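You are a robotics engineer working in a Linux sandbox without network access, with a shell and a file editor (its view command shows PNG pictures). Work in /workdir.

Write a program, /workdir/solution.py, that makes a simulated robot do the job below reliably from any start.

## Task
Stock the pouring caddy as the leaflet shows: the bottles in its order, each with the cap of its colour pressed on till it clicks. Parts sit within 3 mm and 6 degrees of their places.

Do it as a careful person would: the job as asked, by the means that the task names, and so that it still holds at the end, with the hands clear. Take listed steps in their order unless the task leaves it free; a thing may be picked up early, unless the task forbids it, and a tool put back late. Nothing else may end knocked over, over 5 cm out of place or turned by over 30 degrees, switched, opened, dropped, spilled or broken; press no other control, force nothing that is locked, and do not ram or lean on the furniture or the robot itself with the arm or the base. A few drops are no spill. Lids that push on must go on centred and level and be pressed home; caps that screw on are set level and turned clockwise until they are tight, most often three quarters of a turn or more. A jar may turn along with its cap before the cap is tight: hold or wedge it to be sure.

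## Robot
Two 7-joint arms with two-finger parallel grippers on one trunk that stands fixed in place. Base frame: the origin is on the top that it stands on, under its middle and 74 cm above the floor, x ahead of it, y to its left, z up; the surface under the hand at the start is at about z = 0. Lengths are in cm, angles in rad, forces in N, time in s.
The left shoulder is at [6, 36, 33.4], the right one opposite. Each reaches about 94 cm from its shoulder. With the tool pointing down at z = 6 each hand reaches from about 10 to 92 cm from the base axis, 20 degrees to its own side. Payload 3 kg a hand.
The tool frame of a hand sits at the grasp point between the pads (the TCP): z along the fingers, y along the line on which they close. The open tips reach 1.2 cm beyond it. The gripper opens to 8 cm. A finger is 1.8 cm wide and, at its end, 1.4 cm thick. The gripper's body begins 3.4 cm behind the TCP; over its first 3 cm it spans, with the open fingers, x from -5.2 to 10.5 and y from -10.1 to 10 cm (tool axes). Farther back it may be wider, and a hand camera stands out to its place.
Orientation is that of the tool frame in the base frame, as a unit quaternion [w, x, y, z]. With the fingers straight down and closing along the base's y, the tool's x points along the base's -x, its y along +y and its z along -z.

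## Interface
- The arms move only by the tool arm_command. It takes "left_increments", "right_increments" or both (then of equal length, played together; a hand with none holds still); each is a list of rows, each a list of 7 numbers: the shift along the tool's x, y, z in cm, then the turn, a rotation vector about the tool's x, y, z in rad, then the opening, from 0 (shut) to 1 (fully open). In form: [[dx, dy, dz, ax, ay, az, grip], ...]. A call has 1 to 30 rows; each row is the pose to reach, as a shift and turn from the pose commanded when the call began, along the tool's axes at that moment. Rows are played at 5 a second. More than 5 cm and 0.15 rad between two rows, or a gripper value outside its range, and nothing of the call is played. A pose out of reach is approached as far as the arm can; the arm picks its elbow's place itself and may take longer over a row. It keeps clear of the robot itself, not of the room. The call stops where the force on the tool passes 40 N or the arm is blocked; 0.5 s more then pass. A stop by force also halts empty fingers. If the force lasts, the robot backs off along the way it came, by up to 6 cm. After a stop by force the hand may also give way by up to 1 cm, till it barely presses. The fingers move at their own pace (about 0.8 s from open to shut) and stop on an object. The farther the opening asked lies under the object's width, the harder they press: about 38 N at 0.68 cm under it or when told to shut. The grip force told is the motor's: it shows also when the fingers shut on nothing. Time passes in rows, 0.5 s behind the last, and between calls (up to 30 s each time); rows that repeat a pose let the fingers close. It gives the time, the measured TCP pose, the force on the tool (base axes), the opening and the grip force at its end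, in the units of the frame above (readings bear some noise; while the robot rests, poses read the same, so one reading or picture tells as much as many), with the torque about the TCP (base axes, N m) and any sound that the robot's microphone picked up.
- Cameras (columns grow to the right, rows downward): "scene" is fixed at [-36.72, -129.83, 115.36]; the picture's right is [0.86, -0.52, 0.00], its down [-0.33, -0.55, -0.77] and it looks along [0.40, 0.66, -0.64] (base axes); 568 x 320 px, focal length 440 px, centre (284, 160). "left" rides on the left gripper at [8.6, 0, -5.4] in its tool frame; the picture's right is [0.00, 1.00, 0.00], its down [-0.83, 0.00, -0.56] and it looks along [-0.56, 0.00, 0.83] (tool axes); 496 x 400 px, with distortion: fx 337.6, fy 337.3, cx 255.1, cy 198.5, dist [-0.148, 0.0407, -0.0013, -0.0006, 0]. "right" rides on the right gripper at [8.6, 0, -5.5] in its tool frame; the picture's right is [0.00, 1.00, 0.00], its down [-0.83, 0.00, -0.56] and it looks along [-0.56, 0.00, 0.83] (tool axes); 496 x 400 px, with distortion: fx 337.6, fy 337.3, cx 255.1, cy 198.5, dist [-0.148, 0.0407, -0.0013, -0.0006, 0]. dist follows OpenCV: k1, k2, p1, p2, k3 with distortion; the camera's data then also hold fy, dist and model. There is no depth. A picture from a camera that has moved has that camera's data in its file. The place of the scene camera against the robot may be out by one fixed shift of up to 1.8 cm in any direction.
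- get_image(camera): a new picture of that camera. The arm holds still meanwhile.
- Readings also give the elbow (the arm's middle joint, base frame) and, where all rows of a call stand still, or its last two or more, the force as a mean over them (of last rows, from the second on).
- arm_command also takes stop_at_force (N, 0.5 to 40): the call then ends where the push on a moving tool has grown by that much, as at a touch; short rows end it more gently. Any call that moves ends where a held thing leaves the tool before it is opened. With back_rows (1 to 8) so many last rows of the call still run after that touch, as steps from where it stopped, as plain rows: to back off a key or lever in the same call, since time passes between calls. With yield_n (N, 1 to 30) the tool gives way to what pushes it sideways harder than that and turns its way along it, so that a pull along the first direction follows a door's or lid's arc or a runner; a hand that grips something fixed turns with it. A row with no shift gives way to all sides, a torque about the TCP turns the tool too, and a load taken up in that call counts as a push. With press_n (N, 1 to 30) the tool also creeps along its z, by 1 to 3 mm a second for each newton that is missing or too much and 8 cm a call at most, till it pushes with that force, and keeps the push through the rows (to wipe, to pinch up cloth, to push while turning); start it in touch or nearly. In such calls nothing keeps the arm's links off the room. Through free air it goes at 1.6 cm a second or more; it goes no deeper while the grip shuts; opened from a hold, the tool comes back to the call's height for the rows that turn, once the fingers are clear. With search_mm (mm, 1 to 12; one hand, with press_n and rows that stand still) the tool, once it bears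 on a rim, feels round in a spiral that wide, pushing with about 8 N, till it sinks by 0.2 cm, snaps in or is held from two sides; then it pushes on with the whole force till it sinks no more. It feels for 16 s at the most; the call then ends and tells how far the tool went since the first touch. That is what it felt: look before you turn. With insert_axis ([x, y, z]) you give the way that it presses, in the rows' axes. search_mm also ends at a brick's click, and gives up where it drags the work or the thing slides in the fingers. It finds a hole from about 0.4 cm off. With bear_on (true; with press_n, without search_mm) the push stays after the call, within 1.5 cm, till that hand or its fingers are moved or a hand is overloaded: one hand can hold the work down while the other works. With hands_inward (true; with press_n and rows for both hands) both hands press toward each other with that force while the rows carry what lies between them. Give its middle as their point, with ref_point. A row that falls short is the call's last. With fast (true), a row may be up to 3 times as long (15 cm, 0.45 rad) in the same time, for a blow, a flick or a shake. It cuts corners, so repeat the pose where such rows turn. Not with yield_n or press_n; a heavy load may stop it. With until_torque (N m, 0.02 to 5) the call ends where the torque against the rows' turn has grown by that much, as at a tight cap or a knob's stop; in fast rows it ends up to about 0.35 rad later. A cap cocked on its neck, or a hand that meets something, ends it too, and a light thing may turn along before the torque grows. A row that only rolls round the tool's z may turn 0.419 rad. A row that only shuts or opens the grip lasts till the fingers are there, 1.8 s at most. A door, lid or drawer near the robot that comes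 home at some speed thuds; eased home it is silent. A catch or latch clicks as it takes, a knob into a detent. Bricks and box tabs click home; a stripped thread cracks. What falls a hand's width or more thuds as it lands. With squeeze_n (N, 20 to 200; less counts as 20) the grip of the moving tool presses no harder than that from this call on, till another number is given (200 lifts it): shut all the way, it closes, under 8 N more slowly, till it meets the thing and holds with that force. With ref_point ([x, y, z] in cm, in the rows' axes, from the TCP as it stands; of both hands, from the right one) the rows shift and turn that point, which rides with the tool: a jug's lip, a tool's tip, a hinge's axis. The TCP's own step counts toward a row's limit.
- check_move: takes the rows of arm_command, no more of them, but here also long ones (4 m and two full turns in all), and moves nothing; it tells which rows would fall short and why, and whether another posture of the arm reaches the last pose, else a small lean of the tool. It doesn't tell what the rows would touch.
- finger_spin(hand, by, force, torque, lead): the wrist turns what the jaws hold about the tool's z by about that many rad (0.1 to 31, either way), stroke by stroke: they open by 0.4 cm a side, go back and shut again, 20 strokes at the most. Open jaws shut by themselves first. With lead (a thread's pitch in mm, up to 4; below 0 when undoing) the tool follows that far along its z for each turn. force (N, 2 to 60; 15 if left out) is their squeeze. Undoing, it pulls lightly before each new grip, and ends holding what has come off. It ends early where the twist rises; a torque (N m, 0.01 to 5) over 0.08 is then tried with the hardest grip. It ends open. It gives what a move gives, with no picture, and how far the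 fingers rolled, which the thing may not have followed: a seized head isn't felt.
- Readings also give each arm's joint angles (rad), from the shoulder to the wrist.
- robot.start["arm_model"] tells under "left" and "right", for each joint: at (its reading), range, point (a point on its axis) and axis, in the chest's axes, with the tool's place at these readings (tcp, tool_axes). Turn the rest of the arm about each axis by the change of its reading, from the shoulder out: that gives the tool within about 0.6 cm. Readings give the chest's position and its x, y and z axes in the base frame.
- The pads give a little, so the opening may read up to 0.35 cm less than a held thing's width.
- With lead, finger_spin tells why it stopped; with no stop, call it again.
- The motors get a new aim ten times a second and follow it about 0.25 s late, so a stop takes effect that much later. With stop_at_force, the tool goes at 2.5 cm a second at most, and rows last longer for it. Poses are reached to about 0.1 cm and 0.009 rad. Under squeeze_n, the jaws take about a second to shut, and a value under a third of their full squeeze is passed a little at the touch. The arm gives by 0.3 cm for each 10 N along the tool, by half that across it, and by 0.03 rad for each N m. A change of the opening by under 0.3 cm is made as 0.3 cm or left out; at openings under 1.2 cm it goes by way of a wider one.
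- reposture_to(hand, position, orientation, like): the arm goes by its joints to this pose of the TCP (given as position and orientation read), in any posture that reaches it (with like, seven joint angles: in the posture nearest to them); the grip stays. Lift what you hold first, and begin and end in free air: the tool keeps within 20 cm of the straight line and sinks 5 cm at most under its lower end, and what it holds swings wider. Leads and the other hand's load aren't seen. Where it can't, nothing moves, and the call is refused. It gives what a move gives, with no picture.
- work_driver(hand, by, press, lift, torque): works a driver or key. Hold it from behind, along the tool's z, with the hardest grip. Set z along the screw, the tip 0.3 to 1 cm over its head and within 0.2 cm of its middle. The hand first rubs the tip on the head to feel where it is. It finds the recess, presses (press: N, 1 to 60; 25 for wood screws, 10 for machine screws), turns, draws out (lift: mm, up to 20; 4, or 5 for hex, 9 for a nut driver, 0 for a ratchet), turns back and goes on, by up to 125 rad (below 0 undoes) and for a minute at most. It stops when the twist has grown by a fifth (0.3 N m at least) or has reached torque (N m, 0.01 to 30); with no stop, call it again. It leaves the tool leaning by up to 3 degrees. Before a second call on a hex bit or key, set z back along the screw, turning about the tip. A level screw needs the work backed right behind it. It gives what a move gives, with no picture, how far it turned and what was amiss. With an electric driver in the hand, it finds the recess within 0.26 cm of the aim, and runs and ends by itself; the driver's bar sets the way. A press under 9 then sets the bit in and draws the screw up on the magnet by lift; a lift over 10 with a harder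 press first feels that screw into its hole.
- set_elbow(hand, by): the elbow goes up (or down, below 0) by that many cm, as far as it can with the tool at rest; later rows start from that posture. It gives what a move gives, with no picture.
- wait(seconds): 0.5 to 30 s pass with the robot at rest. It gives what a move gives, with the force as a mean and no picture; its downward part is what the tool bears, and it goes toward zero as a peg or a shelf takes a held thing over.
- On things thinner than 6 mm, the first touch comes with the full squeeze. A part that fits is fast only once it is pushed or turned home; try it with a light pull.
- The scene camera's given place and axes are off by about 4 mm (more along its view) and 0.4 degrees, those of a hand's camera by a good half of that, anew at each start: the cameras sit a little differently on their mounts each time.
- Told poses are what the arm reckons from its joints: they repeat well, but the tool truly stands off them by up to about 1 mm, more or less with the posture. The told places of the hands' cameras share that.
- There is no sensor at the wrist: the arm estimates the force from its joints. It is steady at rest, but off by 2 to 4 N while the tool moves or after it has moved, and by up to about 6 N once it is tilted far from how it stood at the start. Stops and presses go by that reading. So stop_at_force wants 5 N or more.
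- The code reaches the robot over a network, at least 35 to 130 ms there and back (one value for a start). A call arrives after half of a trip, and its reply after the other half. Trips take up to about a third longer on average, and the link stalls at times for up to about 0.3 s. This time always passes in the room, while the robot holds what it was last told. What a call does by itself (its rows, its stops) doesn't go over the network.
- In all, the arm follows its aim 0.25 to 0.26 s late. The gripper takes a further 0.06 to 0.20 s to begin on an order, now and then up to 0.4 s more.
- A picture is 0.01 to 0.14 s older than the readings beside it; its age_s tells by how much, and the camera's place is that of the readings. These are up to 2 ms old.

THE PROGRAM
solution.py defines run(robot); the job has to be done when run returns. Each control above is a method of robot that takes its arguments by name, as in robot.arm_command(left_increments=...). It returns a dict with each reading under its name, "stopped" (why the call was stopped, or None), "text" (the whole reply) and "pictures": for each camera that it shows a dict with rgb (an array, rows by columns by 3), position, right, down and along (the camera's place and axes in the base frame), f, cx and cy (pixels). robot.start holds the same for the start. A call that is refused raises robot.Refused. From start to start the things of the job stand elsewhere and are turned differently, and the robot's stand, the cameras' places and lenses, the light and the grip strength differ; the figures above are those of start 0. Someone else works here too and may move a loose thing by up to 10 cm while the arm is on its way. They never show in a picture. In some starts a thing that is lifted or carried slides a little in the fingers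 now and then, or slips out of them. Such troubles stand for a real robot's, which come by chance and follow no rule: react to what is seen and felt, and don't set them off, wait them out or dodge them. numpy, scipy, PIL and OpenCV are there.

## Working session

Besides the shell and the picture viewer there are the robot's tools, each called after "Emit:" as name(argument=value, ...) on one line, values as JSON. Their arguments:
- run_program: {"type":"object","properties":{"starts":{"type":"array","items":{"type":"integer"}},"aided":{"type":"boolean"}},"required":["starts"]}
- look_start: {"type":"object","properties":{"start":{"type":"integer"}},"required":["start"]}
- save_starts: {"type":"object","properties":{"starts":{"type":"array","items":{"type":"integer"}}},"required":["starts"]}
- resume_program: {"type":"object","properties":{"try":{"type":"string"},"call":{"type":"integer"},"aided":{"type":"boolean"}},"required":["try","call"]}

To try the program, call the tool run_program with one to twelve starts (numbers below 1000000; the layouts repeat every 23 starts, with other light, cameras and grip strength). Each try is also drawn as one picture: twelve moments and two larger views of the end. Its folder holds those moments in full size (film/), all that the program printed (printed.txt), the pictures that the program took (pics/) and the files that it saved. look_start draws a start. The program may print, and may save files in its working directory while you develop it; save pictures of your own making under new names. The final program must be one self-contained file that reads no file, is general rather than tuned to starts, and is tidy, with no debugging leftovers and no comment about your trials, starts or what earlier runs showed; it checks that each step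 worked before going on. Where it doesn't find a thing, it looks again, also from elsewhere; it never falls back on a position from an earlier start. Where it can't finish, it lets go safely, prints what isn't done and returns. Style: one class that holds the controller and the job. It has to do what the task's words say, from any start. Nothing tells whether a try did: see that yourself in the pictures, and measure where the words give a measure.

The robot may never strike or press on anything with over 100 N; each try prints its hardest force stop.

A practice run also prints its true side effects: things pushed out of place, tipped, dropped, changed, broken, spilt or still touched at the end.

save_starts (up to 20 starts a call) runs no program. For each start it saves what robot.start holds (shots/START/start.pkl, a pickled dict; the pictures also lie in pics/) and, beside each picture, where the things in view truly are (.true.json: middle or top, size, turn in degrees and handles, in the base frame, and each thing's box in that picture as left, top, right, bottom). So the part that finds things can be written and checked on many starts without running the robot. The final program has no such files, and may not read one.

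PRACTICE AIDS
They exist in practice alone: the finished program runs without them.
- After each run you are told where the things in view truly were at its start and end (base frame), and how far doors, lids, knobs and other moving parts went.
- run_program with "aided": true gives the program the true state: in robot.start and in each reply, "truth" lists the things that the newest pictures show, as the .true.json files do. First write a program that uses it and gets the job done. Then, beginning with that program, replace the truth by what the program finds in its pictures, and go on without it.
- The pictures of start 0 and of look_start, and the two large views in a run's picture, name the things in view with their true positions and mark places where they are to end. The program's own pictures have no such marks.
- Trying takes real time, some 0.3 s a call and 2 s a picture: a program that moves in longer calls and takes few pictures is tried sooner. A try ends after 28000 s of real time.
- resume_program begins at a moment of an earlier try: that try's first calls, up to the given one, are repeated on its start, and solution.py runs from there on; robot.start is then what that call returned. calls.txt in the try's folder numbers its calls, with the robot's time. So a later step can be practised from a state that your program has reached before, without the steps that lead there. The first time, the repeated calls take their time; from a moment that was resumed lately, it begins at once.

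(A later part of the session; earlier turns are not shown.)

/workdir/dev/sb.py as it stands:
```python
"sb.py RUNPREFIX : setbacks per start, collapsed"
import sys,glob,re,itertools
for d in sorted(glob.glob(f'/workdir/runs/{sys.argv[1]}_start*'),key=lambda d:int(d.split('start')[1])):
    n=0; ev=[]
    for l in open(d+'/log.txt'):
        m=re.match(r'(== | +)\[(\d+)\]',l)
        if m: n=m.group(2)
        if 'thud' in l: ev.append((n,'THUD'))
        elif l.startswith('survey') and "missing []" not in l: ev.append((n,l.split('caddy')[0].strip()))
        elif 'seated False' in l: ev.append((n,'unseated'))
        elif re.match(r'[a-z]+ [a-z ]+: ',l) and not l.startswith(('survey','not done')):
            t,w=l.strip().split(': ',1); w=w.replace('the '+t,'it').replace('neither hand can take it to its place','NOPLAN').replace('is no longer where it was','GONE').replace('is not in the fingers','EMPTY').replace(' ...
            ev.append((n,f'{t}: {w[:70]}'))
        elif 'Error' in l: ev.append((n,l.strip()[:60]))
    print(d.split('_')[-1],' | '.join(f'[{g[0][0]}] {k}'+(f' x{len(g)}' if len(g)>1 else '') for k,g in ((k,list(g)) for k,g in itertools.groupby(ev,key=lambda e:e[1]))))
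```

Emit:
run_program(starts=[23,27,34,37,42,45,24,28,29,35,36,38], aided=true)

```text
start 23: the program ran to its end; ended at 1773 s after 1067 calls; force stops 1, the hardest at 40 N; side effects: none; picture: runs/022_start23/film.png
truly, at the start (base frame, cm): pouring caddy middle [30.7, -13.7, 2.1], turned -90.0 degrees; red paint bottle middle [39.9, 11.0, 4.9], turned 43.0 degrees; green paint bottle middle [23.1, 21.8, 4.9], turned -37.0 degrees; blue paint bottle middle [50.0, 13.9, 4.9], turned -147.0 degrees; purple paint bottle middle [46.5, 5.3, 4.9], turned -58.0 degrees; split cup middle [36.5, -40.5, 2.5], turned -97.0 degrees; cup divider middle [46.3, -6.3, 3.8], turned -92.0 degrees; paint stirrer middle [46.0, -16.1, 6.3], turned -2.0 degrees; cup divider middle [46.2, -11.3, 3.8], turned -92.0 degrees; paint stirrer middle [45.9, -21.1, 6.3], turned -2.0 degrees; measuring cup middle [22.9, -36.1, 2.4], turned 179.0 degrees; flower strainer middle [36.5, -51.3, 2.7], turned 116.0 degrees; small black canvas middle [49.7, -40.7, 0.9], turned 44.0 degrees; red spout cap middle [17.6, -36.5, 0.9], turned -107.0 degrees; orange spout cap middle [45.7, -26.6, 0.9], turned -130.0 degrees; yellow spout cap middle [15.4, -46.0, 0.9], turned 176.0 degrees
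truly, at the end (base frame, cm): pouring caddy middle [30.8, -13.6, 2.1], turned -91.0 degrees; red paint bottle middle [35.0, -5.6, 6.0], turned 73.0 degrees; orange paint bottle middle [34.9, -21.7, 6.0], turned 46.0 degrees; yellow paint bottle middle [35.0, -11.0, 6.0], turned -88.0 degrees; green paint bottle middle [35.0, -0.2, 6.0], turned -38.0 degrees; blue paint bottle middle [34.9, -27.1, 6.0], turned -178.0 degrees; purple paint bottle middle [35.0, -16.4, 6.0], turned -104.0 degrees; split cup middle [27.5, -1.8, 3.6], turned -91.0 degrees; cup divider middle [27.5, -3.1, 4.8], turned -91.0 degrees; paint stirrer middle [29.0, -29.1, 6.9], turned -91.0 degrees; cup divider middle [27.6, -0.5, 4.8], turned -91.0 degrees; paint stirrer middle [25.5, -29.1, 6.9], turned -91.0 degrees; measuring cup middle [27.5, -10.0, 3.5], turned -1.0 degrees; flower strainer middle [27.4, -16.8, 3.8], turned -170.0 degrees; small black canvas middle [27.2, -23.6, 4.0], turned 180.0 degrees; red spout cap middle [35.0, -5.6, 10.3], turned 38.0 degrees
not done: []
END calls 1067 t=1772 real=1967 cpu=316

start 27: the program ran to its end; ended at 2243 s after 1497 calls; force stops 1, the hardest at 40 N; side effects: none; picture: runs/022_start27/film.png
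truly, at the start (base frame, cm): pouring caddy middle [30.5, 26.1, 2.1], turned -95.0 degrees; red paint bottle middle [44.8, 60.7, 4.9], turned 131.0 degrees; orange paint bottle middle [45.7, 69.5, 4.9], turned 157.0 degrees; yellow paint bottle middle [24.5, 50.5, 4.9], turned -39.0 degrees; green paint bottle middle [34.7, 48.8, 4.9], turned -92.0 degrees; blue paint bottle middle [16.8, 50.4, 4.9], turned 155.0 degrees; purple paint bottle middle [11.1, 60.2, 4.9], turned -132.0 degrees; split cup middle [38.0, -9.7, 2.5], turned -107.0 degrees; cup divider middle [46.9, 36.9, 3.8], turned -89.0 degrees; paint stirrer middle [47.0, 27.1, 6.3], turned 1.0 degrees; cup divider middle [46.9, 31.9, 3.8], turned -89.0 degrees; paint stirrer middle [47.1, 22.1, 6.3], turned 1.0 degrees; measuring cup middle [25.7, 1.9, 2.4], turned 10.0 degrees; flower strainer middle [61.0, 0.5, 2.7], turned 81.0 degrees; small black canvas middle [46.8, 13.8, 0.9], turned -148.0 degrees; red spout cap middle [20.7, -7.0, 0.9], turned -128.0 degrees
truly, at the end (base frame, cm): pouring caddy middle [30.5, 26.1, 2.1], turned -95.0 degrees; red paint bottle middle [35.3, 33.9, 6.0], turned 111.0 degrees; orange paint bottle middle [34.0, 17.7, 6.0], turned -30.0 degrees; yellow paint bottle middle [34.9, 28.5, 6.0], turned -127.0 degrees; green paint bottle middle [35.7, 39.2, 6.0], turned -111.0 degrees; blue paint bottle middle [33.6, 12.4, 6.0], turned 60.0 degrees; purple paint bottle middle [34.5, 23.1, 6.0], turned -168.0 degrees; split cup middle [28.0, 38.2, 3.6], turned -95.0 degrees; cup divider middle [27.8, 36.9, 4.8], turned 85.0 degrees; paint stirrer middle [27.6, 10.8, 6.9], turned 85.0 degrees; cup divider middle [28.1, 39.5, 4.8], turned -94.0 degrees; paint stirrer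 middle [24.0, 11.1, 6.9], turned 86.0 degrees; measuring cup middle [27.4, 30.0, 3.5], turned -23.0 degrees; flower strainer middle [26.8, 23.2, 3.8], turned 61.0 degrees; small black canvas middle [26.2, 16.5, 4.0], turned 176.0 degrees; red spout cap middle [35.3, 33.9, 10.3], turned -72.0 degrees
not done: []
END calls 1497 t=2243 real=2325 cpu=288

start 34: the program did not end by itself; ended at 586 s after 370 calls; force stops 0; side effects: none; picture: runs/022_start34/film.png
truly, at the start (base frame, cm): pouring caddy middle [30.8, -6.4, 2.1], turned -94.0 degrees; red paint bottle middle [35.7, 32.4, 4.9], turned 73.0 degrees; orange paint bottle middle [20.3, 25.8, 4.9], turned 125.0 degrees; yellow paint bottle middle [42.4, 33.4, 4.9], turned -8.0 degrees; green paint bottle middle [32.0, 41.1, 4.9], turned 155.0 degrees; blue paint bottle middle [16.6, 12.1, 4.9], turned 180.0 degrees; purple paint bottle middle [31.3, 25.8, 4.9], turned 51.0 degrees; split cup middle [53.5, -32.5, 2.5], turned 103.0 degrees; paint stirrer middle [46.3, -8.0, 6.3], turned -10.0 degrees; measuring cup middle [23.5, -35.9, 2.4], turned -24.0 degrees; flower strainer middle [35.2, -30.8, 2.7], turned 120.0 degrees; small black canvas middle [46.0, -22.1, 0.9], turned -124.0 degrees; orange spout cap middle [45.8, -33.6, 0.9], turned -167.0 degrees; yellow spout cap middle [40.7, -39.8, 0.9], turned -95.0 degrees; leaflet middle [63.4, -3.0, 13.3], turned -90.0 degrees; slotted holder middle [47.6, -0.8, 1.3], turned -100.0 degrees
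truly, at the end (base frame, cm): pouring caddy middle [30.8, -6.4, 2.1], turned -94.0 degrees; red paint bottle middle [35.5, 1.4, 6.0], turned 114.0 degrees; orange paint bottle middle [34.5, -14.8, 6.0], turned 136.0 degrees; yellow paint bottle middle [35.3, -4.0, 6.0], turned 48.0 degrees; green paint bottle middle [35.9, 6.7, 6.0], turned 137.0 degrees; blue paint bottle middle [34.1, -20.2, 6.0], turned 26.0 degrees; purple paint bottle middle [34.9, -9.4, 6.0], turned -13.0 degrees; paint stirrer middle [47.2, -3.1, 6.3], turned -10.0 degrees; cup divider middle [48.1, 1.6, 3.8], turned -100.0 degrees; paint stirrer middle [46.3, -8.0, 6.3], turned -10.0 degrees; measuring cup middle [23.5, -27.7, 2.4], turned -22.0 degrees; red spout cap middle [41.7, 19.9, 0.8], turned 140.0 degrees; green spout cap middle [35.9, 6.7, 10.3], turned 49.0 degrees; purple spout cap middle [4.7, -11.3, 0.9], turned 46.0 degrees; slotted holder middle [47.6, -0.8, 1.3], turned -100.0 degrees; leaflet middle [63.4, -3.0, 13.3], turned -90.0 degrees

start 37: the program ran to its end; ended at 1367 s after 858 calls; force stops 0; side effects: none; picture: runs/022_start37/film.png
truly, at the start (base frame, cm): pouring caddy middle [30.9, -17.8, 2.1], turned -86.0 degrees; red paint bottle middle [18.0, 10.2, 4.9], turned -119.0 degrees; orange paint bottle middle [22.7, 24.0, 4.9], turned -51.0 degrees; yellow paint bottle middle [46.4, 29.6, 4.9], turned -26.0 degrees; blue paint bottle middle [37.5, 31.4, 4.9], turned 19.0 degrees; purple paint bottle middle [56.0, 20.0, 4.9], turned -93.0 degrees; split cup middle [32.3, -42.6, 2.5], turned 121.0 degrees; cup divider middle [48.0, 1.6, 3.8], turned -101.0 degrees; paint stirrer middle [46.1, -8.1, 6.3], turned -11.0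 degrees; cup divider middle [47.0, -3.3, 3.8], turned -101.0 degrees; paint stirrer middle [45.2, -13.0, 6.3], turned -11.0 degrees; measuring cup middle [46.8, -50.9, 2.4], turned 117.0 degrees; flower strainer middle [52.9, -43.0, 2.7], turned -136.0 degrees; small black canvas middle [28.9, -54.5, 0.9], turned -156.0 degrees; red spout cap middle [21.7, -45.1, 0.9], turned -8.0 degrees; orange spout cap middle [18.5, -13.5, 0.9], turned 136.0 degrees
truly, at the end (base frame, cm): pouring caddy middle [30.9, -17.7, 2.1], turned -87.0 degrees; red paint bottle middle [34.6, -9.3, 6.0], turned -131.0 degrees; orange paint bottle middle [35.5, -25.5, 6.0], turned -92.0 degrees; yellow paint bottle middle [34.8, -14.8, 6.0], turned -98.0 degrees; green paint bottle middle [34.3, -4.0, 6.0], turned -177.0 degrees; blue paint bottle middle [35.8, -30.9, 6.0], turned 38.0 degrees; purple paint bottle middle [35.2, -20.1, 6.0], turned 121.0 degrees; split cup middle [26.8, -6.1, 3.6], turned -87.0 degrees; cup divider middle [26.9, -7.4, 4.8], turned -87.0 degrees; paint stirrer middle [30.2, -33.3, 6.9], turned -87.0 degrees; cup divider middle [26.7, -4.8, 4.8], turned 93.0 degrees; paint stirrer middle [26.6, -33.5, 6.9], turned -87.0 degrees; measuring cup middle [27.3, -14.3, 3.5], turned 2.0 degrees; flower strainer middle [27.7, -21.1, 3.8], turned -42.0 degrees; small black canvas middle [28.0, -27.9, 4.0], turned -87.0 degrees; red spout cap middle [34.6, -9.3, 10.3], turned -18.0 degrees
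not done: []
END calls 858 t=1367 real=1429 cpu=135

start 42: the program ran to its end; ended at 1642 s after 1087 calls; force stops 0; side effects: none; picture: runs/022_start42/film.png
truly, at the start (base frame, cm): pouring caddy middle [30.6, 16.7, 2.1], turned -89.0 degrees; red paint bottle middle [26.2, 54.4, 4.9], turned 59.0 degrees; orange paint bottle middle [49.7, 35.3, 4.9], turned 133.0 degrees; yellow paint bottle middle [50.5, 56.1, 4.9], turned -158.0 degrees; green paint bottle middle [36.9, 50.0, 4.9], turned -14.0 degrees; blue paint bottle middle [41.3, 39.4, 4.9], turned 139.0 degrees; purple paint bottle middle [17.9, 20.0, 4.9], turned 70.0 degrees; split cup middle [57.5, -11.9, 2.5], turned -122.0 degrees; cup divider middle [43.1, 29.1, 3.8], turned -87.0 degrees; paint stirrer middle [43.6, 19.3, 6.3], turned 3.0 degrees; cup divider middle [43.4, 24.1, 3.8], turned -87.0 degrees; paint stirrer middle [43.8, 14.3, 6.3], turned 3.0 degrees; measuring cup middle [23.1, -8.3, 2.4], turned 178.0 degrees; flower strainer middle [36.9, -12.2, 2.7], turned 58.0 degrees; red spout cap middle [8.7, -4.4, 0.9], turned 2.0 degrees; yellow spout cap middle [49.5, 9.0, 0.9], turned -130.0 degrees
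truly, at the end (base frame, cm): pouring caddy middle [30.5, 16.8, 2.1], turned -89.0 degrees; red paint bottle middle [34.5, 25.1, 6.0], turned 13.0 degrees; orange paint bottle middle [34.9, 8.7, 6.0], turned -160.0 degrees; yellow paint bottle middle [34.7, 19.6, 6.0], turned 113.0 degrees; green paint bottle middle [34.5, 30.4, 6.0], turned -43.0 degrees; blue paint bottle middle [35.0, 3.5, 6.0], turned 110.0 degrees; purple paint bottle middle [34.8, 14.2, 6.0], turned -4.0 degrees; split cup middle [27.0, 28.6, 3.6], turned -90.0 degrees; cup divider middle [27.0, 27.3, 4.8], turned 91.0 degrees; paint stirrer middle [29.2, 1.3, 6.9], turned 91.0 degrees; cup divider middle [27.0, 29.9, 4.8], turned -90.0 degrees; paint stirrer middle [25.5, 1.2, 6.9], turned 91.0 degrees; measuring cup middle [27.1, 20.4, 3.5], turned 0.0 degrees; flower strainer middle [27.1, 13.5, 3.8], turned -1.0 degrees; small black canvas middle [27.3, 6.8, 4.0], turned 1.0 degrees; red spout cap middle [34.5, 25.1, 10.3], turned -36.0 degrees
not done: []
END calls 1087 t=1642 real=1806 cpu=164

start 45: the program ran to its end; ended at 3361 s after 2138 calls; force stops 1, the hardest at 40 N; side effects: none; picture: runs/022_start45/film.png
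truly, at the start (base frame, cm): pouring caddy middle [31.0, 47.0, 2.1], turned -90.0 degrees; red paint bottle middle [20.4, 48.0, 4.9], turned 1.0 degrees; orange paint bottle middle [41.5, 70.9, 4.9], turned 34.0 degrees; yellow paint bottle middle [10.0, 81.4, 4.9], turned 109.0 degrees; green paint bottle middle [27.5, 76.7, 4.9], turned -146.0 degrees; blue paint bottle middle [11.1, 68.8, 4.9], turned -119.0 degrees; purple paint bottle middle [40.6, 81.1, 4.9], turned 49.0 degrees; split cup middle [30.9, 13.2, 2.5], turned 29.0 degrees; cup divider middle [44.6, 55.7, 3.8], turned -77.0 degrees; paint stirrer middle [46.9, 46.2, 6.3], turned 13.0 degrees; cup divider middle [45.8, 50.8, 3.8], turned -77.0 degrees; paint stirrer middle [48.1, 41.3, 6.3], turned 13.0 degrees; flower strainer middle [44.2, 7.4, 2.7], turned -12.0 degrees; small black canvas middle [47.1, 30.5, 0.9], turned 33.0 degrees; orange spout cap middle [38.1, 19.9, 0.9], turned -179.0 degrees; green spout cap middle [29.2, 22.5, 0.9], turned 133.0 degrees
truly, at the end (base frame, cm): pouring caddy middle [31.0, 47.0, 2.1], turned -90.0 degrees; red paint bottle middle [35.2, 55.1, 6.0], turned -45.0 degrees; orange paint bottle middle [35.1, 38.9, 6.0], turned -56.0 degrees; yellow paint bottle middle [35.2, 49.8, 6.0], turned -25.0 degrees; green paint bottle middle [35.1, 60.5, 6.0], turned -161.0 degrees; blue paint bottle middle [35.1, 33.5, 6.0], turned 135.0 degrees; purple paint bottle middle [35.1, 44.3, 6.0], turned -11.0 degrees; split cup middle [27.5, 58.4, 5.0], turned -89.0 degrees; cup divider middle [44.6, 55.7, 3.8], turned -77.0 degrees; paint stirrer middle [29.3, 31.5, 6.9], turned -90.0 degrees; cup divider middle [45.8, 50.8, 3.8], turned -77.0 degrees; paint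 stirrer middle [26.1, 31.5, 6.9], turned 90.0 degrees; flower strainer middle [27.6, 43.8, 3.8], turned -41.0 degrees; small black canvas middle [27.6, 37.0, 4.0], turned -180.0 degrees; red spout cap middle [35.2, 55.1, 10.3], turned -38.0 degrees; orange spout cap middle [35.1, 38.9, 10.3], turned -38.0 degrees
not done: ['yellow cap', 'white split cup', 'teal divider', 'teal divider', 'sky measuring cup']
END calls 2138 t=3361 real=3474 cpu=633

start 24: the program ran to its end; ended at 1159 s after 781 calls; force stops 0; side effects: caddy canvas is still touched; picture: runs/022_start24/film.png
truly, at the start (base frame, cm): pouring caddy middle [30.9, -0.4, 2.1], turned -91.0 degrees; red paint bottle middle [47.4, 25.4, 4.9], turned 62.0 degrees; orange paint bottle middle [44.5, 37.0, 4.9], turned -86.0 degrees; green paint bottle middle [30.8, 23.0, 4.9], turned 165.0 degrees; purple paint bottle middle [48.1, 14.4, 4.9], turned 165.0 degrees; split cup middle [32.3, -25.5, 2.5], turned -130.0 degrees; cup divider middle [45.0, 7.4, 3.8], turned -76.0 degrees; paint stirrer middle [47.4, -2.1, 6.3], turned 14.0 degrees; cup divider middle [46.3, 2.5, 3.8], turned -76.0 degrees; paint stirrer middle [48.7, -7.0, 6.3], turned 14.0 degrees; measuring cup middle [31.5, -34.3, 2.4], turned 84.0 degrees; flower strainer middle [19.8, -43.1, 2.7], turned -74.0 degrees; small black canvas middle [41.7, -24.7, 0.9], turned -90.0 degrees; red spout cap middle [37.6, -49.0, 0.9], turned -101.0 degrees; orange spout cap middle [47.9, -14.5, 0.9], turned -1.0 degrees; green spout cap middle [54.2, -30.7, 0.9], turned -29.0 degrees
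truly, at the end (base frame, cm): pouring caddy middle [27.6, 0.1, 2.1], turned -101.0 degrees; red paint bottle middle [33.3, 7.2, 6.0], turned 111.0 degrees; orange paint bottle middle [30.2, -8.5, 6.0], turned -179.0 degrees; yellow paint bottle middle [32.3, 2.0, 6.0], turned 5.0 degrees; green paint bottle middle [34.4, 12.5, 6.0], turned 138.0 degrees; blue paint bottle middle [29.1, -13.9, 6.0], turned 173.0 degrees; purple paint bottle middle [31.2, -3.3, 6.0], turned 138.0 degrees; split cup middle [26.6, 12.4, 3.6], turned 78.0 degrees; cup divider middle [26.4, 11.1, 4.8], turned 78.0 degrees; paint stirrer middle [47.4, -2.1, 6.3], turned 14.0 degrees; cup divider middle [26.9, 13.6, 4.8], turned -102.0 degrees; paint stirrer middle [48.7, -7.0, 6.3], turned 14.0 degrees; measuring cup middle [31.5, -34.3, 2.4], turned 84.0 degrees; flower strainer middle [19.8, -43.1, 2.7], turned -74.0 degrees; small black canvas middle [34.2, -34.8, 23.8], turned 0.0 degrees; red spout cap middle [33.3, 7.2, 10.3], turned 4.0 degrees
Traceback (most recent call last):
  File "solution.py", line 2152, in run
    c.work()
    ~~~~~~^^
  File "solution.py", line 2145, in work
    super().work()
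    ~~~~~~~~~~~~^^
  File "solution.py", line 1943, in work
    self.put_in(thing)
    ~~~~~~~~~~~^^^^^^^
  File "solution.py", line 2140, in put_in
    if _ONLY is None or i in _ONLY: super().put_in(thing)
                                    ~~~~~~~~~~~~~~^^^^^^^
  File "solution.py", line 1915, in put_in
    self.let_go()
    ~~~~~~~~~~~^^
  File "solution.py", line 1814, in let_go
    poses = [shift(*place) @ turn("z", angle) @ centred for place in self.free_places(thing)[:4] for angle in around(4)]
                                                                     ~~~~~~~~~~~~~~~~^^^^^^^
  File "solution.py", line 1592, in free_places
    order = np.argsort(0.5 * norm(places - self.caddy.middle) - 4 * clearance + np.abs(places[:, 0] - 35))
                                           ^^^^^^^^^^^^^^^^^
  File "solution.py", line 573, in middle
    return carry(self.pose, [self.shape.middle])[0]
           ~~~~~^^^^^^^^^^^^^^^^^^^^^^^^^^^^^^^^
  File "solution.py", line 65, in carry
    return np.asarray(points, float) @ np.swapaxes(pose[..., :3, :3], -1, -2) + pose[..., None, :3, 3]
                                                   ~~~~^^^^^^^^^^^^^
TypeError: 'NoneType' object is not subscriptable
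not done: ['black canvas', 'pink strainer', 'sky measuring cup', 'birch stirrer', 'birch stirrer']
END calls 781 t=1159 real=1216 cpu=119

start 28: the program ran to its end; ended at 1569 s after 985 calls; force stops 1, the hardest at 40 N; side effects: none; picture: runs/022_start28/film.png
truly, at the start (base frame, cm): pouring caddy middle [19.4, 9.5, 2.1], turned 71.0 degrees; red paint bottle middle [40.0, 22.5, 4.9], turned 41.0 degrees; orange paint bottle middle [39.9, 49.4, 4.9], turned 165.0 degrees; yellow paint bottle middle [24.1, 47.2, 4.9], turned 29.0 degrees; green paint bottle middle [44.0, 32.8, 4.9], turned 95.0 degrees; blue paint bottle middle [35.4, 43.1, 4.9], turned 148.0 degrees; purple paint bottle middle [47.2, 20.3, 4.9], turned -59.0 degrees; split cup middle [49.4, -28.1, 2.5], turned -167.0 degrees; cup divider middle [47.6, 12.1, 3.8], turned -90.0 degrees; paint stirrer middle [47.6, 2.2, 6.3], turned 0.0 degrees; cup divider middle [47.6, 7.1, 3.8], turned -90.0 degrees; paint stirrer middle [47.5, -2.8, 6.3], turned 0.0 degrees; measuring cup middle [49.5, -18.0, 2.4], turned 30.0 degrees; flower strainer middle [37.6, -7.9, 2.7], turned 175.0 degrees; small black canvas middle [32.0, -20.5, 0.9], turned 64.0 degrees; red spout cap middle [38.2, 1.8, 0.9], turned -100.0 degrees
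truly, at the end (base frame, cm): pouring caddy middle [19.5, 9.5, 2.1], turned 71.0 degrees; red paint bottle middle [12.8, 3.3, 6.0], turned 66.0 degrees; orange paint bottle middle [18.2, 18.5, 6.0], turned 116.0 degrees; yellow paint bottle middle [14.6, 8.4, 6.0], turned 85.0 degrees; green paint bottle middle [11.0, -1.8, 6.0], turned -179.0 degrees; blue paint bottle middle [19.9, 23.7, 6.0], turned 99.0 degrees; purple paint bottle middle [16.4, 13.4, 6.0], turned -48.0 degrees; split cup middle [18.8, -2.8, 3.6], turned 71.0 degrees; cup divider middle [19.3, -1.6, 4.8], turned 71.0 degrees; paint stirrer middle [26.2, 23.5, 6.9], turned 70.0 degrees; cup divider middle [18.4, -4.0, 4.8], turned 71.0 degrees; paint stirrer middle [29.5, 22.4, 6.9], turned 71.0 degrees; measuring cup middle [21.5, 5.0, 3.5], turned -81.0 degrees; flower strainer middle [23.8, 11.4, 3.8], turned -160.0 degrees; small black canvas middle [26.1, 17.8, 4.0], turned 71.0 degrees; red spout cap middle [12.8, 3.3, 10.3], turned 3.0 degrees
not done: []
END calls 985 t=1569 real=1705 cpu=173

start 29: the program ran to its end; ended at 1833 s after 1202 calls; force stops 0; side effects: none; picture: runs/022_start29/film.png
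truly, at the start (base frame, cm): pouring caddy middle [31.0, 17.0, 2.1], turned -90.0 degrees; red paint bottle middle [24.6, 43.1, 4.9], turned 9.0 degrees; orange paint bottle middle [18.0, 42.3, 4.9], turned -131.0 degrees; yellow paint bottle middle [35.9, 40.2, 4.9], turned -12.0 degrees; green paint bottle middle [52.6, 46.5, 4.9], turned 42.0 degrees; blue paint bottle middle [35.1, 57.2, 4.9], turned 49.0 degrees; purple paint bottle middle [46.2, 46.8, 4.9], turned 10.0 degrees; split cup middle [28.0, -12.3, 2.5], turned -166.0 degrees; cup divider middle [47.6, 25.5, 3.8], turned -102.0 degrees; paint stirrer middle [45.6, 16.0, 6.3], turned -12.0 degrees; cup divider middle [46.6, 20.7, 3.8], turned -102.0 degrees; paint stirrer middle [44.5, 11.1, 6.3], turned -12.0 degrees; measuring cup middle [23.7, -28.8, 2.4], turned 51.0 degrees; flower strainer middle [44.7, 2.3, 2.7], turned 46.0 degrees; small black canvas middle [53.1, -27.2, 0.9], turned -70.0 degrees; red spout cap middle [19.2, 16.3, 0.9], turned 142.0 degrees
truly, at the end (base frame, cm): pouring caddy middle [31.0, 17.0, 2.1], turned -90.0 degrees; red paint bottle middle [35.2, 25.1, 6.0], turned -7.0 degrees; orange paint bottle middle [35.1, 8.9, 6.0], turned -131.0 degrees; yellow paint bottle middle [35.1, 19.7, 6.0], turned 3.0 degrees; green paint bottle middle [35.2, 30.4, 6.0], turned 102.0 degrees; blue paint bottle middle [35.2, 3.6, 6.0], turned -10.0 degrees; purple paint bottle middle [35.1, 14.3, 6.0], turned 26.0 degrees; split cup middle [27.6, 28.7, 3.6], turned 90.0 degrees; cup divider middle [27.6, 27.5, 4.8], turned -90.0 degrees; paint stirrer middle [29.3, 1.4, 6.9], turned -90.0 degrees; cup divider middle [27.6, 30.0, 4.8], turned -91.0 degrees; paint stirrer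 middle [25.9, 1.5, 6.9], turned -90.0 degrees; measuring cup middle [27.6, 20.7, 3.5], turned -144.0 degrees; flower strainer middle [27.7, 13.8, 3.8], turned 91.0 degrees; small black canvas middle [27.5, 6.9, 4.0], turned 0.0 degrees; red spout cap middle [35.2, 25.1, 10.3], turned -38.0 degrees
not done: []
END calls 1202 t=1833 real=1898 cpu=170

start 35: the program ran to its end; ended at 1456 s after 913 calls; force stops 1, the hardest at 40 N; side effects: none; picture: runs/022_start35/film.png
truly, at the start (base frame, cm): pouring caddy middle [31.0, 17.0, 2.1], turned -90.0 degrees; red paint bottle middle [33.0, 50.2, 4.9], turned 122.0 degrees; orange paint bottle middle [47.9, 48.6, 4.9], turned -41.0 degrees; yellow paint bottle middle [14.9, 50.6, 4.9], turned -1.0 degrees; green paint bottle middle [29.7, 58.8, 4.9], turned 144.0 degrees; blue paint bottle middle [43.1, 37.1, 4.9], turned -32.0 degrees; purple paint bottle middle [20.8, 40.1, 4.9], turned 41.0 degrees; split cup middle [38.2, -16.1, 2.5], turned 63.0 degrees; cup divider middle [44.9, 23.3, 3.8], turned -91.0 degrees; paint stirrer middle [44.7, 13.5, 6.3], turned -1.0 degrees; cup divider middle [44.8, 18.3, 3.8], turned -91.0 degrees; paint stirrer middle [44.7, 8.5, 6.3], turned -1.0 degrees; measuring cup middle [23.5, -16.5, 2.4], turned -115.0 degrees; flower strainer middle [39.6, -29.7, 2.7], turned -177.0 degrees; small black canvas middle [14.4, -17.7, 0.9], turned 163.0 degrees; red spout cap middle [61.4, -14.6, 0.9], turned 179.0 degrees
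truly, at the end (base frame, cm): pouring caddy middle [31.0, 17.0, 2.1], turned -90.0 degrees; red paint bottle middle [35.1, 25.1, 6.0], turned 107.0 degrees; orange paint bottle middle [35.2, 9.0, 6.0], turned -86.0 degrees; yellow paint bottle middle [35.1, 19.7, 6.0], turned -75.0 degrees; green paint bottle middle [35.1, 30.4, 6.0], turned 129.0 degrees; blue paint bottle middle [35.2, 3.6, 6.0], turned -122.0 degrees; purple paint bottle middle [35.1, 14.3, 6.0], turned -79.0 degrees; split cup middle [27.6, 28.9, 3.6], turned -90.0 degrees; cup divider middle [27.6, 27.6, 4.8], turned -90.0 degrees; paint stirrer middle [29.4, 1.5, 6.9], turned -90.0 degrees; cup divider middle [27.6, 30.2, 4.8], turned -90.0 degrees; paint stirrer middle [25.8, 1.5, 6.9], turned 90.0 degrees; measuring cup middle [27.5, 20.6, 3.5], turned 35.0 degrees; flower strainer middle [27.6, 13.8, 3.8], turned -87.0 degrees; small black canvas middle [27.5, 7.0, 4.0], turned -90.0 degrees; red spout cap middle [35.1, 25.1, 10.3], turned 4.0 degrees
not done: []
END calls 913 t=1456 real=1518 cpu=170

start 36: the program ran to its end; ended at 1269 s after 837 calls; force stops 0; side effects: none; picture: runs/022_start36/film.png
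truly, at the start (base frame, cm): pouring caddy middle [30.4, 17.9, 2.1], turned -87.0 degrees; red paint bottle middle [42.7, 52.1, 4.9], turned 8.0 degrees; orange paint bottle middle [47.4, 40.5, 4.9], turned -174.0 degrees; yellow paint bottle middle [17.2, 45.6, 4.9], turned 93.0 degrees; green paint bottle middle [16.1, 4.6, 4.9], turned 123.0 degrees; blue paint bottle middle [38.8, 40.2, 4.9], turned -102.0 degrees; purple paint bottle middle [25.5, 41.8, 4.9], turned -177.0 degrees; split cup middle [47.0, 1.5, 2.5], turned 172.0 degrees; cup divider middle [45.6, 25.6, 3.8], turned -88.0 degrees; paint stirrer middle [46.0, 15.8, 6.3], turned 2.0 degrees; cup divider middle [45.8, 20.6, 3.8], turned -88.0 degrees; paint stirrer middle [46.2, 10.8, 6.3], turned 2.0 degrees; measuring cup middle [49.1, -5.7, 2.4], turned -28.0 degrees; flower strainer middle [33.0, -9.6, 2.7], turned -156.0 degrees; small black canvas middle [46.1, -18.3, 0.9], turned -167.0 degrees; orange spout cap middle [37.9, -16.1, 0.9], turned 47.0 degrees
truly, at the end (base frame, cm): pouring caddy middle [30.4, 17.9, 2.1], turned -87.0 degrees; red paint bottle middle [34.0, 26.3, 6.0], turned -63.0 degrees; orange paint bottle middle [35.0, 10.1, 6.0], turned 100.0 degrees; yellow paint bottle middle [34.4, 20.9, 6.0], turned -99.0 degrees; green paint bottle middle [33.7, 31.6, 6.0], turned 126.0 degrees; blue paint bottle middle [35.3, 4.7, 6.0], turned -126.0 degrees; purple paint bottle middle [34.7, 15.5, 6.0], turned 96.0 degrees; split cup middle [26.3, 29.5, 3.6], turned 93.0 degrees; cup divider middle [26.3, 28.3, 4.8], turned -87.0 degrees; paint stirrer middle [29.6, 2.3, 6.9], turned 93.0 degrees; cup divider middle [26.2, 30.9, 4.8], turned -87.0 degrees; paint stirrer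 middle [26.1, 2.2, 6.9], turned 93.0 degrees; measuring cup middle [26.8, 21.3, 3.5], turned -39.0 degrees; flower strainer middle [27.1, 14.6, 3.8], turned -108.0 degrees; small black canvas middle [27.5, 7.7, 4.0], turned -176.0 degrees; red spout cap middle [34.0, 26.3, 10.3], turned -19.0 degrees
not done: []
END calls 837 t=1269 real=1490 cpu=200

start 38: the program did not end by itself; ended at 397 s after 237 calls; force stops 0; side effects: none; picture: runs/022_start38/film.png
truly, at the start (base frame, cm): pouring caddy middle [31.1, -9.8, 2.1], turned -90.0 degrees; red paint bottle middle [24.4, 22.9, 4.9], turned 96.0 degrees; orange paint bottle middle [58.7, 12.4, 4.9], turned 171.0 degrees; yellow paint bottle middle [53.7, 18.8, 4.9], turned 106.0 degrees; green paint bottle middle [15.6, -9.1, 4.9], turned 126.0 degrees; blue paint bottle middle [16.2, 5.2, 4.9], turned -129.0 degrees; purple paint bottle middle [19.3, 17.3, 4.9], turned 80.0 degrees; split cup middle [17.2, -53.5, 2.5], turned 27.0 degrees; cup divider middle [45.0, -1.1, 3.8], turned -89.0 degrees; paint stirrer middle [45.2, -10.9, 6.3], turned 1.0 degrees; cup divider middle [45.1, -6.1, 3.8], turned -89.0 degrees; paint stirrer middle [45.3, -15.9, 6.3], turned 1.0 degrees; measuring cup middle [13.4, -22.1, 2.4], turned 51.0 degrees; flower strainer middle [24.3, -43.1, 2.7], turned -122.0 degrees; small black canvas middle [43.7, -35.4, 0.9], turned -112.0 degrees; red spout cap middle [46.8, -47.2, 0.9], turned -130.0 degrees
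truly, at the end (base frame, cm): pouring caddy middle [31.1, -9.8, 2.1], turned -90.0 degrees; red paint bottle middle [35.4, -1.8, 6.0], turned 21.0 degrees; yellow paint bottle middle [35.4, -7.2, 6.0], turned 60.0 degrees; green paint bottle middle [35.3, 3.7, 6.0], turned 140.0 degrees; blue paint bottle middle [16.2, 5.2, 4.9], turned -129.0 degrees; purple paint bottle middle [35.4, -12.6, 6.0], turned 80.0 degrees; paint stirrer middle [45.2, -10.9, 6.3], turned 1.0 degrees; cup divider middle [45.1, -6.1, 3.8], turned -89.0 degrees; paint stirrer middle [45.3, -15.9, 6.3], turned 1.0 degrees; measuring cup middle [13.4, -22.1, 2.4], turned 51.0 degrees; flower strainer middle [24.3, -43.1, 2.7], turned -122.0 degrees; small black canvas middle [43.7, -35.4, 0.9], turned -112.0 degrees; red spout cap middle [46.8, -47.2, 0.9], turned -130.0 degrees; orange spout cap middle [37.6, -42.7, 0.9], turned 91.0 degrees; yellow spout cap middle [42.9, -28.2, 0.9], turned -39.0 degrees; green spout cap middle [42.1, -42.3, 0.9], turned 68.0 degrees
```

```bash
cd /workdir; for s in 34 38; do ls runs/022_start$s; tail -c 600 runs/022_start$s/printed.txt; tail -3 runs/022_start$s/calls.txt | cut -c1-200; tail -5 runs/022_start$s/log.txt | cut -c1-200; done; free -m; python3 dev/sb.py 022 | cut -c1-1100
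```

```text
calls.txt
film
film.png
log.txt
pics
printed.txt
solution.py
367 584.6 s reposture_to
368 585.7 s wait
369 585.8 s get_image
  [365] TEXT head pan, tilt: [-0.08, 1.138]
  [366] TEXT head pan, tilt: [-0.08, 1.138]
  [367] TEXT head pan, tilt: [-0.08, 1.138]
  [368] TEXT head pan, tilt: [-0.08, 1.138]
  [369] TEXT head pan, tilt: [-0.08, 1.138]
calls.txt
film
film.png
log.txt
pics
printed.txt
solution.py
235 395.6 s reposture_to
236 396.6 s wait
237 396.7 s get_image
  [172] locate orange cap [0.   0.07] False  cpu 10
  [187] locate orange cap [0.   0.08] False  cpu 14
  [196] locate orange cap [0.   0.16] False  cpu 11
  [213] locate orange cap [0.   0.09] False  cpu 10
  [225] locate orange cap [0.   0.07] False  cpu 10
               total        used        free      shared  buff/cache   available
Mem:            3984         339        3645          13         236        3644
Swap:              0           0           0
start23 [206] green cap: row 2 (left hand): the force on the tool changed by as much as was ask | [289] red cap: the right arm cannot get out of the way | [484] purple cap: the arm strays from its way | [516] purple cap: no free way for the left arm | [563] orange cap: stopped (left hand): the held thing left the tool | [660] THUD | [660] orange cap: row 5 (right hand): the held thing left the tool | [850] black canvas: no free way for the right arm x3 | [887] black canvas: the left arm falls short x2
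start24 [198] green cap: the left arm falls short | [205] green cap: row 8 (left hand): the arm was blocked (forearm on something outside) | [265] green cap: it GONE | [695] black canvas: the brown caddy GONE | [781] black canvas: the brown caddy was not found | [781] TypeError: 'NoneType' object is not subscriptable
start27 [96] yellow bottle: it EMPTY | [168] orange bottle: it EMPTY | [213] blue bottle: the left arm falls short | [272] green cap: it GONE | [561] blue cap: row 8 (right hand): the held thing left the tool | [818] white split cup: no free way for the left arm x3 | [860] white split cup: the arm strays from its way | [1061] sky measuring cup: it does not go in | [1425] blue cap: it EMPTY
start28 [214] blue bottle: the arm strays from its way | [253] green cap: the arm strays from its way x5 | [280] green cap: the left arm falls short | [280] green cap: no free way for the left arm | [285] green cap: the arm strays from its way | [294] green cap: the left arm falls short | [433] yellow cap: the arm strays from its way | [440] yellow cap: the left arm falls short | [534] purple cap: the arm strays from its way x2 | [548] purple cap: the left arm falls short x3 | [560] purple cap: the arm strays from its way x2 | [848] pink strainer: the arm strays from its way | [889] sky measuring cup: it does not go in
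start29 [151] orange bottle: the arm strays from its way x2 | [753] blue cap: the arm strays from its way x3 | [973] sky measuring cup: the right arm falls short
start34 [314] red cap: the orange cap GONE
start35 [84] yellow bottle: the arm strays from its way | [785] pink strainer: the arm strays from its way
start36 [275] red cap: the right arm cannot get out of the way x12 | [448] white split cup: row 7 (right hand): the force on the tool changed by as much as was as | [486] white split cup: no free way for the left arm x3
start37 [599] white split cup: the arm strays from its way | [696] black canvas: no free way for the right arm x2 | [720] pink strainer: no free way for the right arm | [735] pink strainer: the arm strays from its way
start38 [156] orange bottle: the orange cap GONE
start42 [161] THUD | [161] orange bottle: it EMPTY | [541] orange cap: the arm strays from its way | [904] birch stirrer: it does not go in x4 | [1042] birch stirrer: the right arm falls short
start45 [182] blue bottle: it EMPTY | [221] green cap: no free way for the right arm | [367] yellow cap: row 4 (left hand): the held thing left the tool | [399] yellow cap: the arm strays from its way | [432] yellow cap: NOPLAN x9 | [596] white split cup: it does not go in x6 | [838] white split cup: it EMPTY | [924] white split cup: the arm strays from its way | [933] white split cup: the left arm falls short | [1343] yellow cap: NOPLAN x12 | [1348] white split cup: it has shifted | [1356] white split cup: the left arm has not reached its posture | [1366] white split cup: row 4 (left hand): the force on the tool changed by as much as was ask x10 | [1631] THUD | [1631] sky measuring cup: row 3 (right hand): the held thing left the tool | [1751] yellow cap: NOPLAN x12 | [1753] white split cup: the arm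 strays from its way | [1766] white split cup: the left arm falls short | [1776] white split cup: row 4 (left hand): the force on the tool changed by as much as was ask x10
```

```bash
cd /workdir; dmesg 2>/dev/null | tail -5; cat /sys/fs/cgroup/memory.events 2>/dev/null; grep -c "head pan" runs/022*/log.txt runs/021*/log.txt | grep -v ":0"; grep -v "head pan" runs/022_start34/log.txt | tail -12 | cut -c1-170; grep -m3 -B1 -A1 "head pan" runs/022_start34/log.txt | cut -c1-150; ls runs/022_start34/pics | head -8; cat runs/022_start34/printed.txt | head
```

```text
runs/022_start34/log.txt:296
  [292] settle x0 miss [-0.04 -0.01 -0.01] rot [-0.02  0.13 -0.1 ] 
  [293] release at [ 5.75 17.3  -8.27] F [-0.1 -0.2  1.4]
== [296] t=441 real=508 red cap
  [311] locate red cap [0.   0.58] [41.76 19.89  0.85] lean 90 level True base None red cap err [ 0.06 -0.01  0.05] tilt 88 cpu 7
  [314] resight red cap 0.72 d [ 0.   -0.01 -0.04  0.01 -0.    0.  ]
  [314] resight orange cap 0.01 d [ 0.   -0.11  0.12 -1.32 -0.   -0.  ]
red cap: the orange cap is no longer where it was
== [314] t=476 real=561 red cap
  [327] locate orange cap [0.   0.11] False  cpu 8
  [335] REFUSED reposture_to it found no way there; nothing moved
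  [345] locate orange cap [0.  0.1] False  cpu 9
  [355] locate orange cap [0.   0.14] False  cpu 10
  [1] TEXT head pan, tilt: [-0.08, 1.138]
  [2] TEXT head pan, tilt: [-0.08, 1.138]
  [3] TEXT head pan, tilt: [-0.08, 1.138]
  [4] TEXT head pan, tilt: [-0.08, 1.138]
000_left.json
000_left.png
000_right.json
000_right.png
000_scene.json
000_scene.png
011_left.json
011_left.png
```

```bash
cd /workdir; sed -n '/^class Picture/,/^def disc/p;/^def colour_mask/,/^def laid_down/p;/^def sight_fallen/,/^def openness/p' src/40_vision.py; sed -n '/^class Solids/,$p' src/10_geometry.py
```

```text
class Picture:
    """A hand camera's picture, with the tool's pose and the parts of the robot that may hide things."""
    data: dict
    hand: str
    tool: np.ndarray
    mount: np.ndarray
    robot: list
    wood: np.ndarray = field(default_factory=WOOD.copy)

    @property
    def eye(self):
        return (self.tool @ self.mount)[:3, 3]

    @cached_property
    def rgb(self):
        return cv2.GaussianBlur(np.asarray(self.data["rgb"], np.float32), (0, 0), 0.6)

    def project(self, points):
        x, y, depth = carry(inverse(self.tool @ self.mount), points).T
        x, y = (np.clip(value / np.maximum(depth, 1e-3), -3, 3) for value in (x, y))
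        k1, k2, p1, p2, k3 = self.data["dist"]
        r2 = x * x + y * y
        gain = 1 + r2 * (k1 + r2 * (k2 + r2 * k3)) + 2 * (p1 * y + p2 * x)
        return np.c_[(x * gain + p2 * r2) * self.data["f"] + self.data["cx"], (y * gain + p1 * r2) * self.data["fy"] + self.data["cy"]]

    def shows(self, points, solids=(), alike=()):
        """Which points are in the frame, not hidden by the robot or by the solids, and not in front of those alike in colour."""
        pixels = self.project(points)
        shown = ((pixels > 3) & (pixels < np.array(np.shape(self.data["rgb"])[1::-1]) - 4)).all(1)
        for hiders, grow, beyond in ((self.robot, 0.15, 0), (solids, -0.07, 0), (alike, 0.1, 1)):
            if len(hiders) and shown.any():
                shown[shown] = ~Solids(hiders).hide(self.eye, points[shown] + beyond * (points[shown] - self.eye), grow)
        return shown

    def tones(self, points):
        return tones_of(sample(self.rgb, self.project(points))) - self.wood

    def balance(self, solids):
        """Measures the table's tone in this picture's light."""
        points = table_grid((0, self.eye[1] - 40), (46, self.eye[1] + 40), 1.0).reshape(-1, 3)
        tones = self.tones(points[self.shows(points, solids)]) + self.wood
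        for width in (0.16, 0.12, 0.08):
            near = tones[norm(tones[:, :2] - self.wood[:2]) < width]
            if len(near) > 60:
                self.wood = np.median(near[near[:, 2] > np.percentile(near[:, 2], 80) - 0.35], axis=0)


def disc(size):
def colour_mask(picture, colour):
    """How like the colour each pixel is; birch, which has the table's tone, must also stand out as a light strip."""
    tones = np.float32(tones_of(picture.rgb) - picture.wood)
    mask = likeness(tones, colour)
    if colour == "birch":
        mask *= ramp(cv2.morphologyEx(cv2.medianBlur(tones[..., 2], 5), cv2.MORPH_TOPHAT, disc(25)), 0.10, 0.14)
    return np.float32(mask)


def colour_map(pictures, colour, grid, height, solids, alike=(), views=1):
    """How like the colour the pictures show the grid's points, raised to a height: less in too few views, nan in none."""
    points = grid + height * UP
    coarse = points[::2, ::2].reshape(-1, 3)
    total, seen = np.zeros((2, *grid.shape[:2]), np.float32)
    for picture in pictures:
        shown = picture.shows(coarse, solids, alike).reshape(points[::2, ::2].shape[:2])
        shown = shown.repeat(2, 0).repeat(2, 1)[:grid.shape[0], :grid.shape[1]]
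        if shown.any():
            total[shown] += sample(colour_mask(picture, colour), picture.project(points[shown]))
            seen += shown
    return total / np.where(seen, np.maximum(seen, views), np.nan)


def best_footprints(votes, grid, corners, angles, count):
    """The poses on the grid in which a footprint has most votes inside it and fewest around it."""
    size = int(norm(corners[:, :2]).max() / CELL) + 4
    scores = []
    for angle in angles:
        cells = carry(turn("z", angle), corners)[:, 1::-1] / CELL + size
        inside = cv2.fillConvexPoly(np.zeros((2 * size + 1,) * 2, np.float32), cv2.convexHull(np.int32(cells * 16)), 1, shift=4)
        ring = cv2.dilate(inside, np.ones((7, 7))) - cv2.dilate(inside, np.ones((3, 3)))
        scores.append(cv2.filter2D(np.nan_to_num(votes), -1, inside / inside.sum() - ring / ring.sum(), borderType=cv2.BORDER_CONSTANT))
    best, angle = np.max(scores, axis=0), np.take(angles, np.argmax(scores, axis=0))
    peaks = np.argwhere((best == ndimage.maximum_filter(best, 9)) & (best > max(0.08, 0.4 * best.max())))
    return [shift(*grid[i, j]) @ turn("z", angle[i, j]) for i, j in sorted(peaks.tolist(), key=lambda peak: -best[tuple(peak)])[:count]]


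def likely_poses(thing, rest, pictures, grid, solids, alike, count):
    """The poses of that rest in which the pictures have the thing's colour."""
    corners = carry(rest, thing.shape.points)
    votes = colour_map(pictures, thing.colour, grid, corners[:, 2].min() + min(np.ptp(corners[:, 2]) / 2, 4), solids, alike)
    steps = 1 if thing.shape.spins == ROUND and abs(rest[2, 2]) > 0.9 else int(6 + thing.shape.radius)
    flips = around(1 if thing.shape.spins > 1 and rest[2, 2] > 0.9 or thing.shape is CAP else 2)
    return [pose @ turn("z", flip) @ rest for pose in best_footprints(votes, grid, corners, around(steps) / 2, count) for flip in flips]


def misfit(shape, poses, solids):
    """For each pose how far a thing of that shape floats or is sunk; the solids have holes, so sinking into them counts less."""
    points = carry(poses, shape.skin)
    over_table, over_solids = points[..., 2].min(1), Solids(solids).room(points, np.zeros(1))
    return np.max([np.minimum(over_table, over_solids), -over_table, -0.3 * over_solids], axis=0)


def tumbled_poses(thing, pictures, grid, solids, alike):
    """Poses of any kind in which the pictures have the thing's colour: random tries, of which the best of each place breed."""
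    shape, rng = thing.shape, np.random.default_rng(0)
    heights = np.arange(0.15, 13, CELL)
    cloud = np.nan_to_num(np.dstack([colour_map(pictures, thing.colour, grid, height, solids, alike, 2.5) for height in heights]))
    origin = grid[0, 0] + heights[0] * UP
    seeds = origin + CELL * np.argwhere(cloud >= 0.6 * ndimage.uniform_filter(cloud, (3, 3, 1)).max())
    body = np.vstack([part.points for part in shape.parts if part.colour != "white"])
    centre, half = (body.max(0) + body.min(0)) / 2, np.ptp(body, axis=0) / 2
    rim = body[rng.permutation(len(body))[:40]] - centre
    inner, outer = np.vstack([rim * (1 - 0.25 / half.clip(0.3)), shape.probes[:30] - centre]), rim * (1 + 0.6 / half)

    def colour_at(points):
        return ndimage.map_coordinates(cloud, ((carry(poses, points) - origin) / CELL).T, order=1, mode="nearest").mean(0)

    poses = motion(np.c_[seeds[rng.integers(len(seeds), size=12000)], Rotation.random(12000, rng).as_rotvec()])
    for step in (1.0, 0.7, 0.5, 0.3, 0.2, 0):
        costs = 0.5 * colour_at(outer) - colour_at(inner)
        poses, costs = poses[np.argsort(costs)[:2000]], np.sort(costs)[:2000]
        poses = poses[np.argsort(costs + 0.1 * misfit(shape, poses @ shift(*-centre), solids))]
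        places = np.c_[poses[:, :3, 3] / (2 + shape.radius), 1.2 * poses[:, :3, 2] * np.sign(poses[:, :1, 2])]
        poses = poses[np.sort(np.unique(np.rint(places), axis=0, return_index=True)[1])[:100]]
        if step:
            nudges = rng.normal(size=(40, 6)) * np.linspace(0, step, 40)[:, None] * np.repeat((1, 1.5 / shape.radius), 3)
            poses = (poses @ motion(nudges)[:, None]).reshape(-1, 4, 4)
    return [pose @ flip @ shift(*-centre) for pose in poses[:14] for flip in (UPRIGHT, ON_HEAD)]


def laid_down(shape, pose):
def sight_fallen(thing, pictures, grid, solids, alike, doubted):
    """The best sighting of a thing that may lie anywhere on the grid in any way; the doubted poses count less."""
    shape, rng = thing.shape, np.random.default_rng(0)

    def judge(pose, reach, is_level=False):
        guess = replace(thing, pose=pose)
        score, pose = fit(guess, pictures, solids, *((sliding(guess, reach),) if is_level else tumbling(guess, reach)))
        probes = carry(pose, shape.probes)
        shown = np.array([picture.shows(probes, solids, alike) for picture in pictures])
        fill = np.sum(shown * [sample(colour_mask(picture, thing.colour), picture.project(probes)) for picture in pictures])
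        score *= fill / max(shown.sum(), 1.8 * len(probes)) * shown.mean(1).max()
        score *= 0.7 ** sum(apart(shape, pose, other) < 1 for other in doubted)
        return Fit(score / (1 + (misfit(shape, pose[None], solids)[0] / 0.8) ** 2), pose)

    pool = [judge(pose, 0.4) for pose in tumbled_poses(thing, pictures, grid, solids, alike)]
    pool += [judge(pose, 0.6, True) for rest in shape.rests for level in SURFACES
             for pose in likely_poses(thing, shift(z=level) @ rest, pictures, grid, solids, alike, 2)]
    for reach in (0.6, 0.5, 0.4, 0.3, 0.15):
        leaders = []
        for _, pose in sorted(pool, key=lambda sighting: -sighting.score):
            if len(leaders) < 12 * reach and all(apart(shape, pose, leader) > 1.2 for leader in leaders):
                leaders.append(pose)
        for pose in leaders:
            spread, axes = tumbling(replace(thing, pose=pose), reach)
            nudges = motion(rng.normal(size=(5, 6)) * spread * np.linspace(0, 2, 5)[:, None])
            pool += [judge(laid_down(shape, pose), reach, True)] + [judge(nudged, reach) for nudged in axes @ nudges @ inverse(axes) @ pose]
    score, pose = best_of(pool)
    level = best_of(judge(laid_down(shape, pose), reach, True) for reach in (0.15, 0.4))
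    return Fit(score, level.pose if level.score > np.interp(apart(shape, pose, level.pose), (0.5, 2), (0.6, 1)) * score else pose)


def openness(picture, thing, solids):
class Solids:
    """A set of solids that answers distance and line-of-sight questions."""
    FAR = 5.0

    def __init__(self, solids):
        poses, self.half, self.round, self.pad = (np.array(column) for column in zip(*solids))
        self.axes, self.middle = poses[:, :3, :3], poses[:, :3, 3]
        self.bound = norm(self.half) + self.pad

    def room(self, centres, radii):
        """The least gap to the solids, up to FAR, for each row of spheres."""
        points = centres.reshape(-1, 3)
        radii = np.broadcast_to(radii, centres.shape[:-1]).ravel()
        apart = (points ** 2).sum(1)[:, None] + (self.middle ** 2).sum(1) - 2 * points @ self.middle.T
        i, j = np.nonzero(apart < (radii[:, None] + self.bound + self.FAR) ** 2)
        local = np.abs(np.einsum("nab,na->nb", self.axes[j], points[i] - self.middle[j]))
        out = local - self.half[j]
        is_round = self.round[j]
        out[is_round, 0] = norm(local[is_round, :2]) - self.half[j[is_round], 0]
        out[is_round, 1] = -99.0
        gaps = norm(np.maximum(out, 0)) + np.minimum(out.max(1), 0) - self.pad[j] - radii[i]
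        least = np.full(len(centres), self.FAR)
        np.minimum.at(least, i // centres.shape[1], gaps)
        return least

    def hide(self, eye, points, grow=0.0):
        """Which points the solids hide from the eye."""
        rays = points - eye
        to_middle = self.middle - eye
        along = np.clip(rays @ to_middle.T / (rays ** 2).sum(1)[:, None], 0, 1)
        miss = (to_middle ** 2).sum(1) - 2 * along * (rays @ to_middle.T) + along ** 2 * (rays ** 2).sum(1)[:, None]
        i, j = np.nonzero(miss < (self.bound + grow) ** 2)
        start = np.einsum("nab,na->nb", self.axes[j], -to_middle[j])
        way = np.einsum("nab,na->nb", self.axes[j], rays[i]) + 1e-9
        half = self.half[j] + (self.pad[j] + grow)[:, None]
        ends = np.sort([(-half - start) / way, (half - start) / way], axis=0)
        enter, leave = np.maximum(ends[0].max(1), 0), np.minimum(ends[1].min(1), 1)
        nearest = np.clip(-(start * way)[:, :2].sum(1) / (way[:, :2] ** 2).sum(1), enter, leave)
        off_axis = norm(start[:, :2] + nearest[:, None] * way[:, :2])
        hit = (enter < leave) & (~self.round[j] | (off_axis < half[:, 0]))
        return np.bincount(i[hit], minlength=len(points)) > 0
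```

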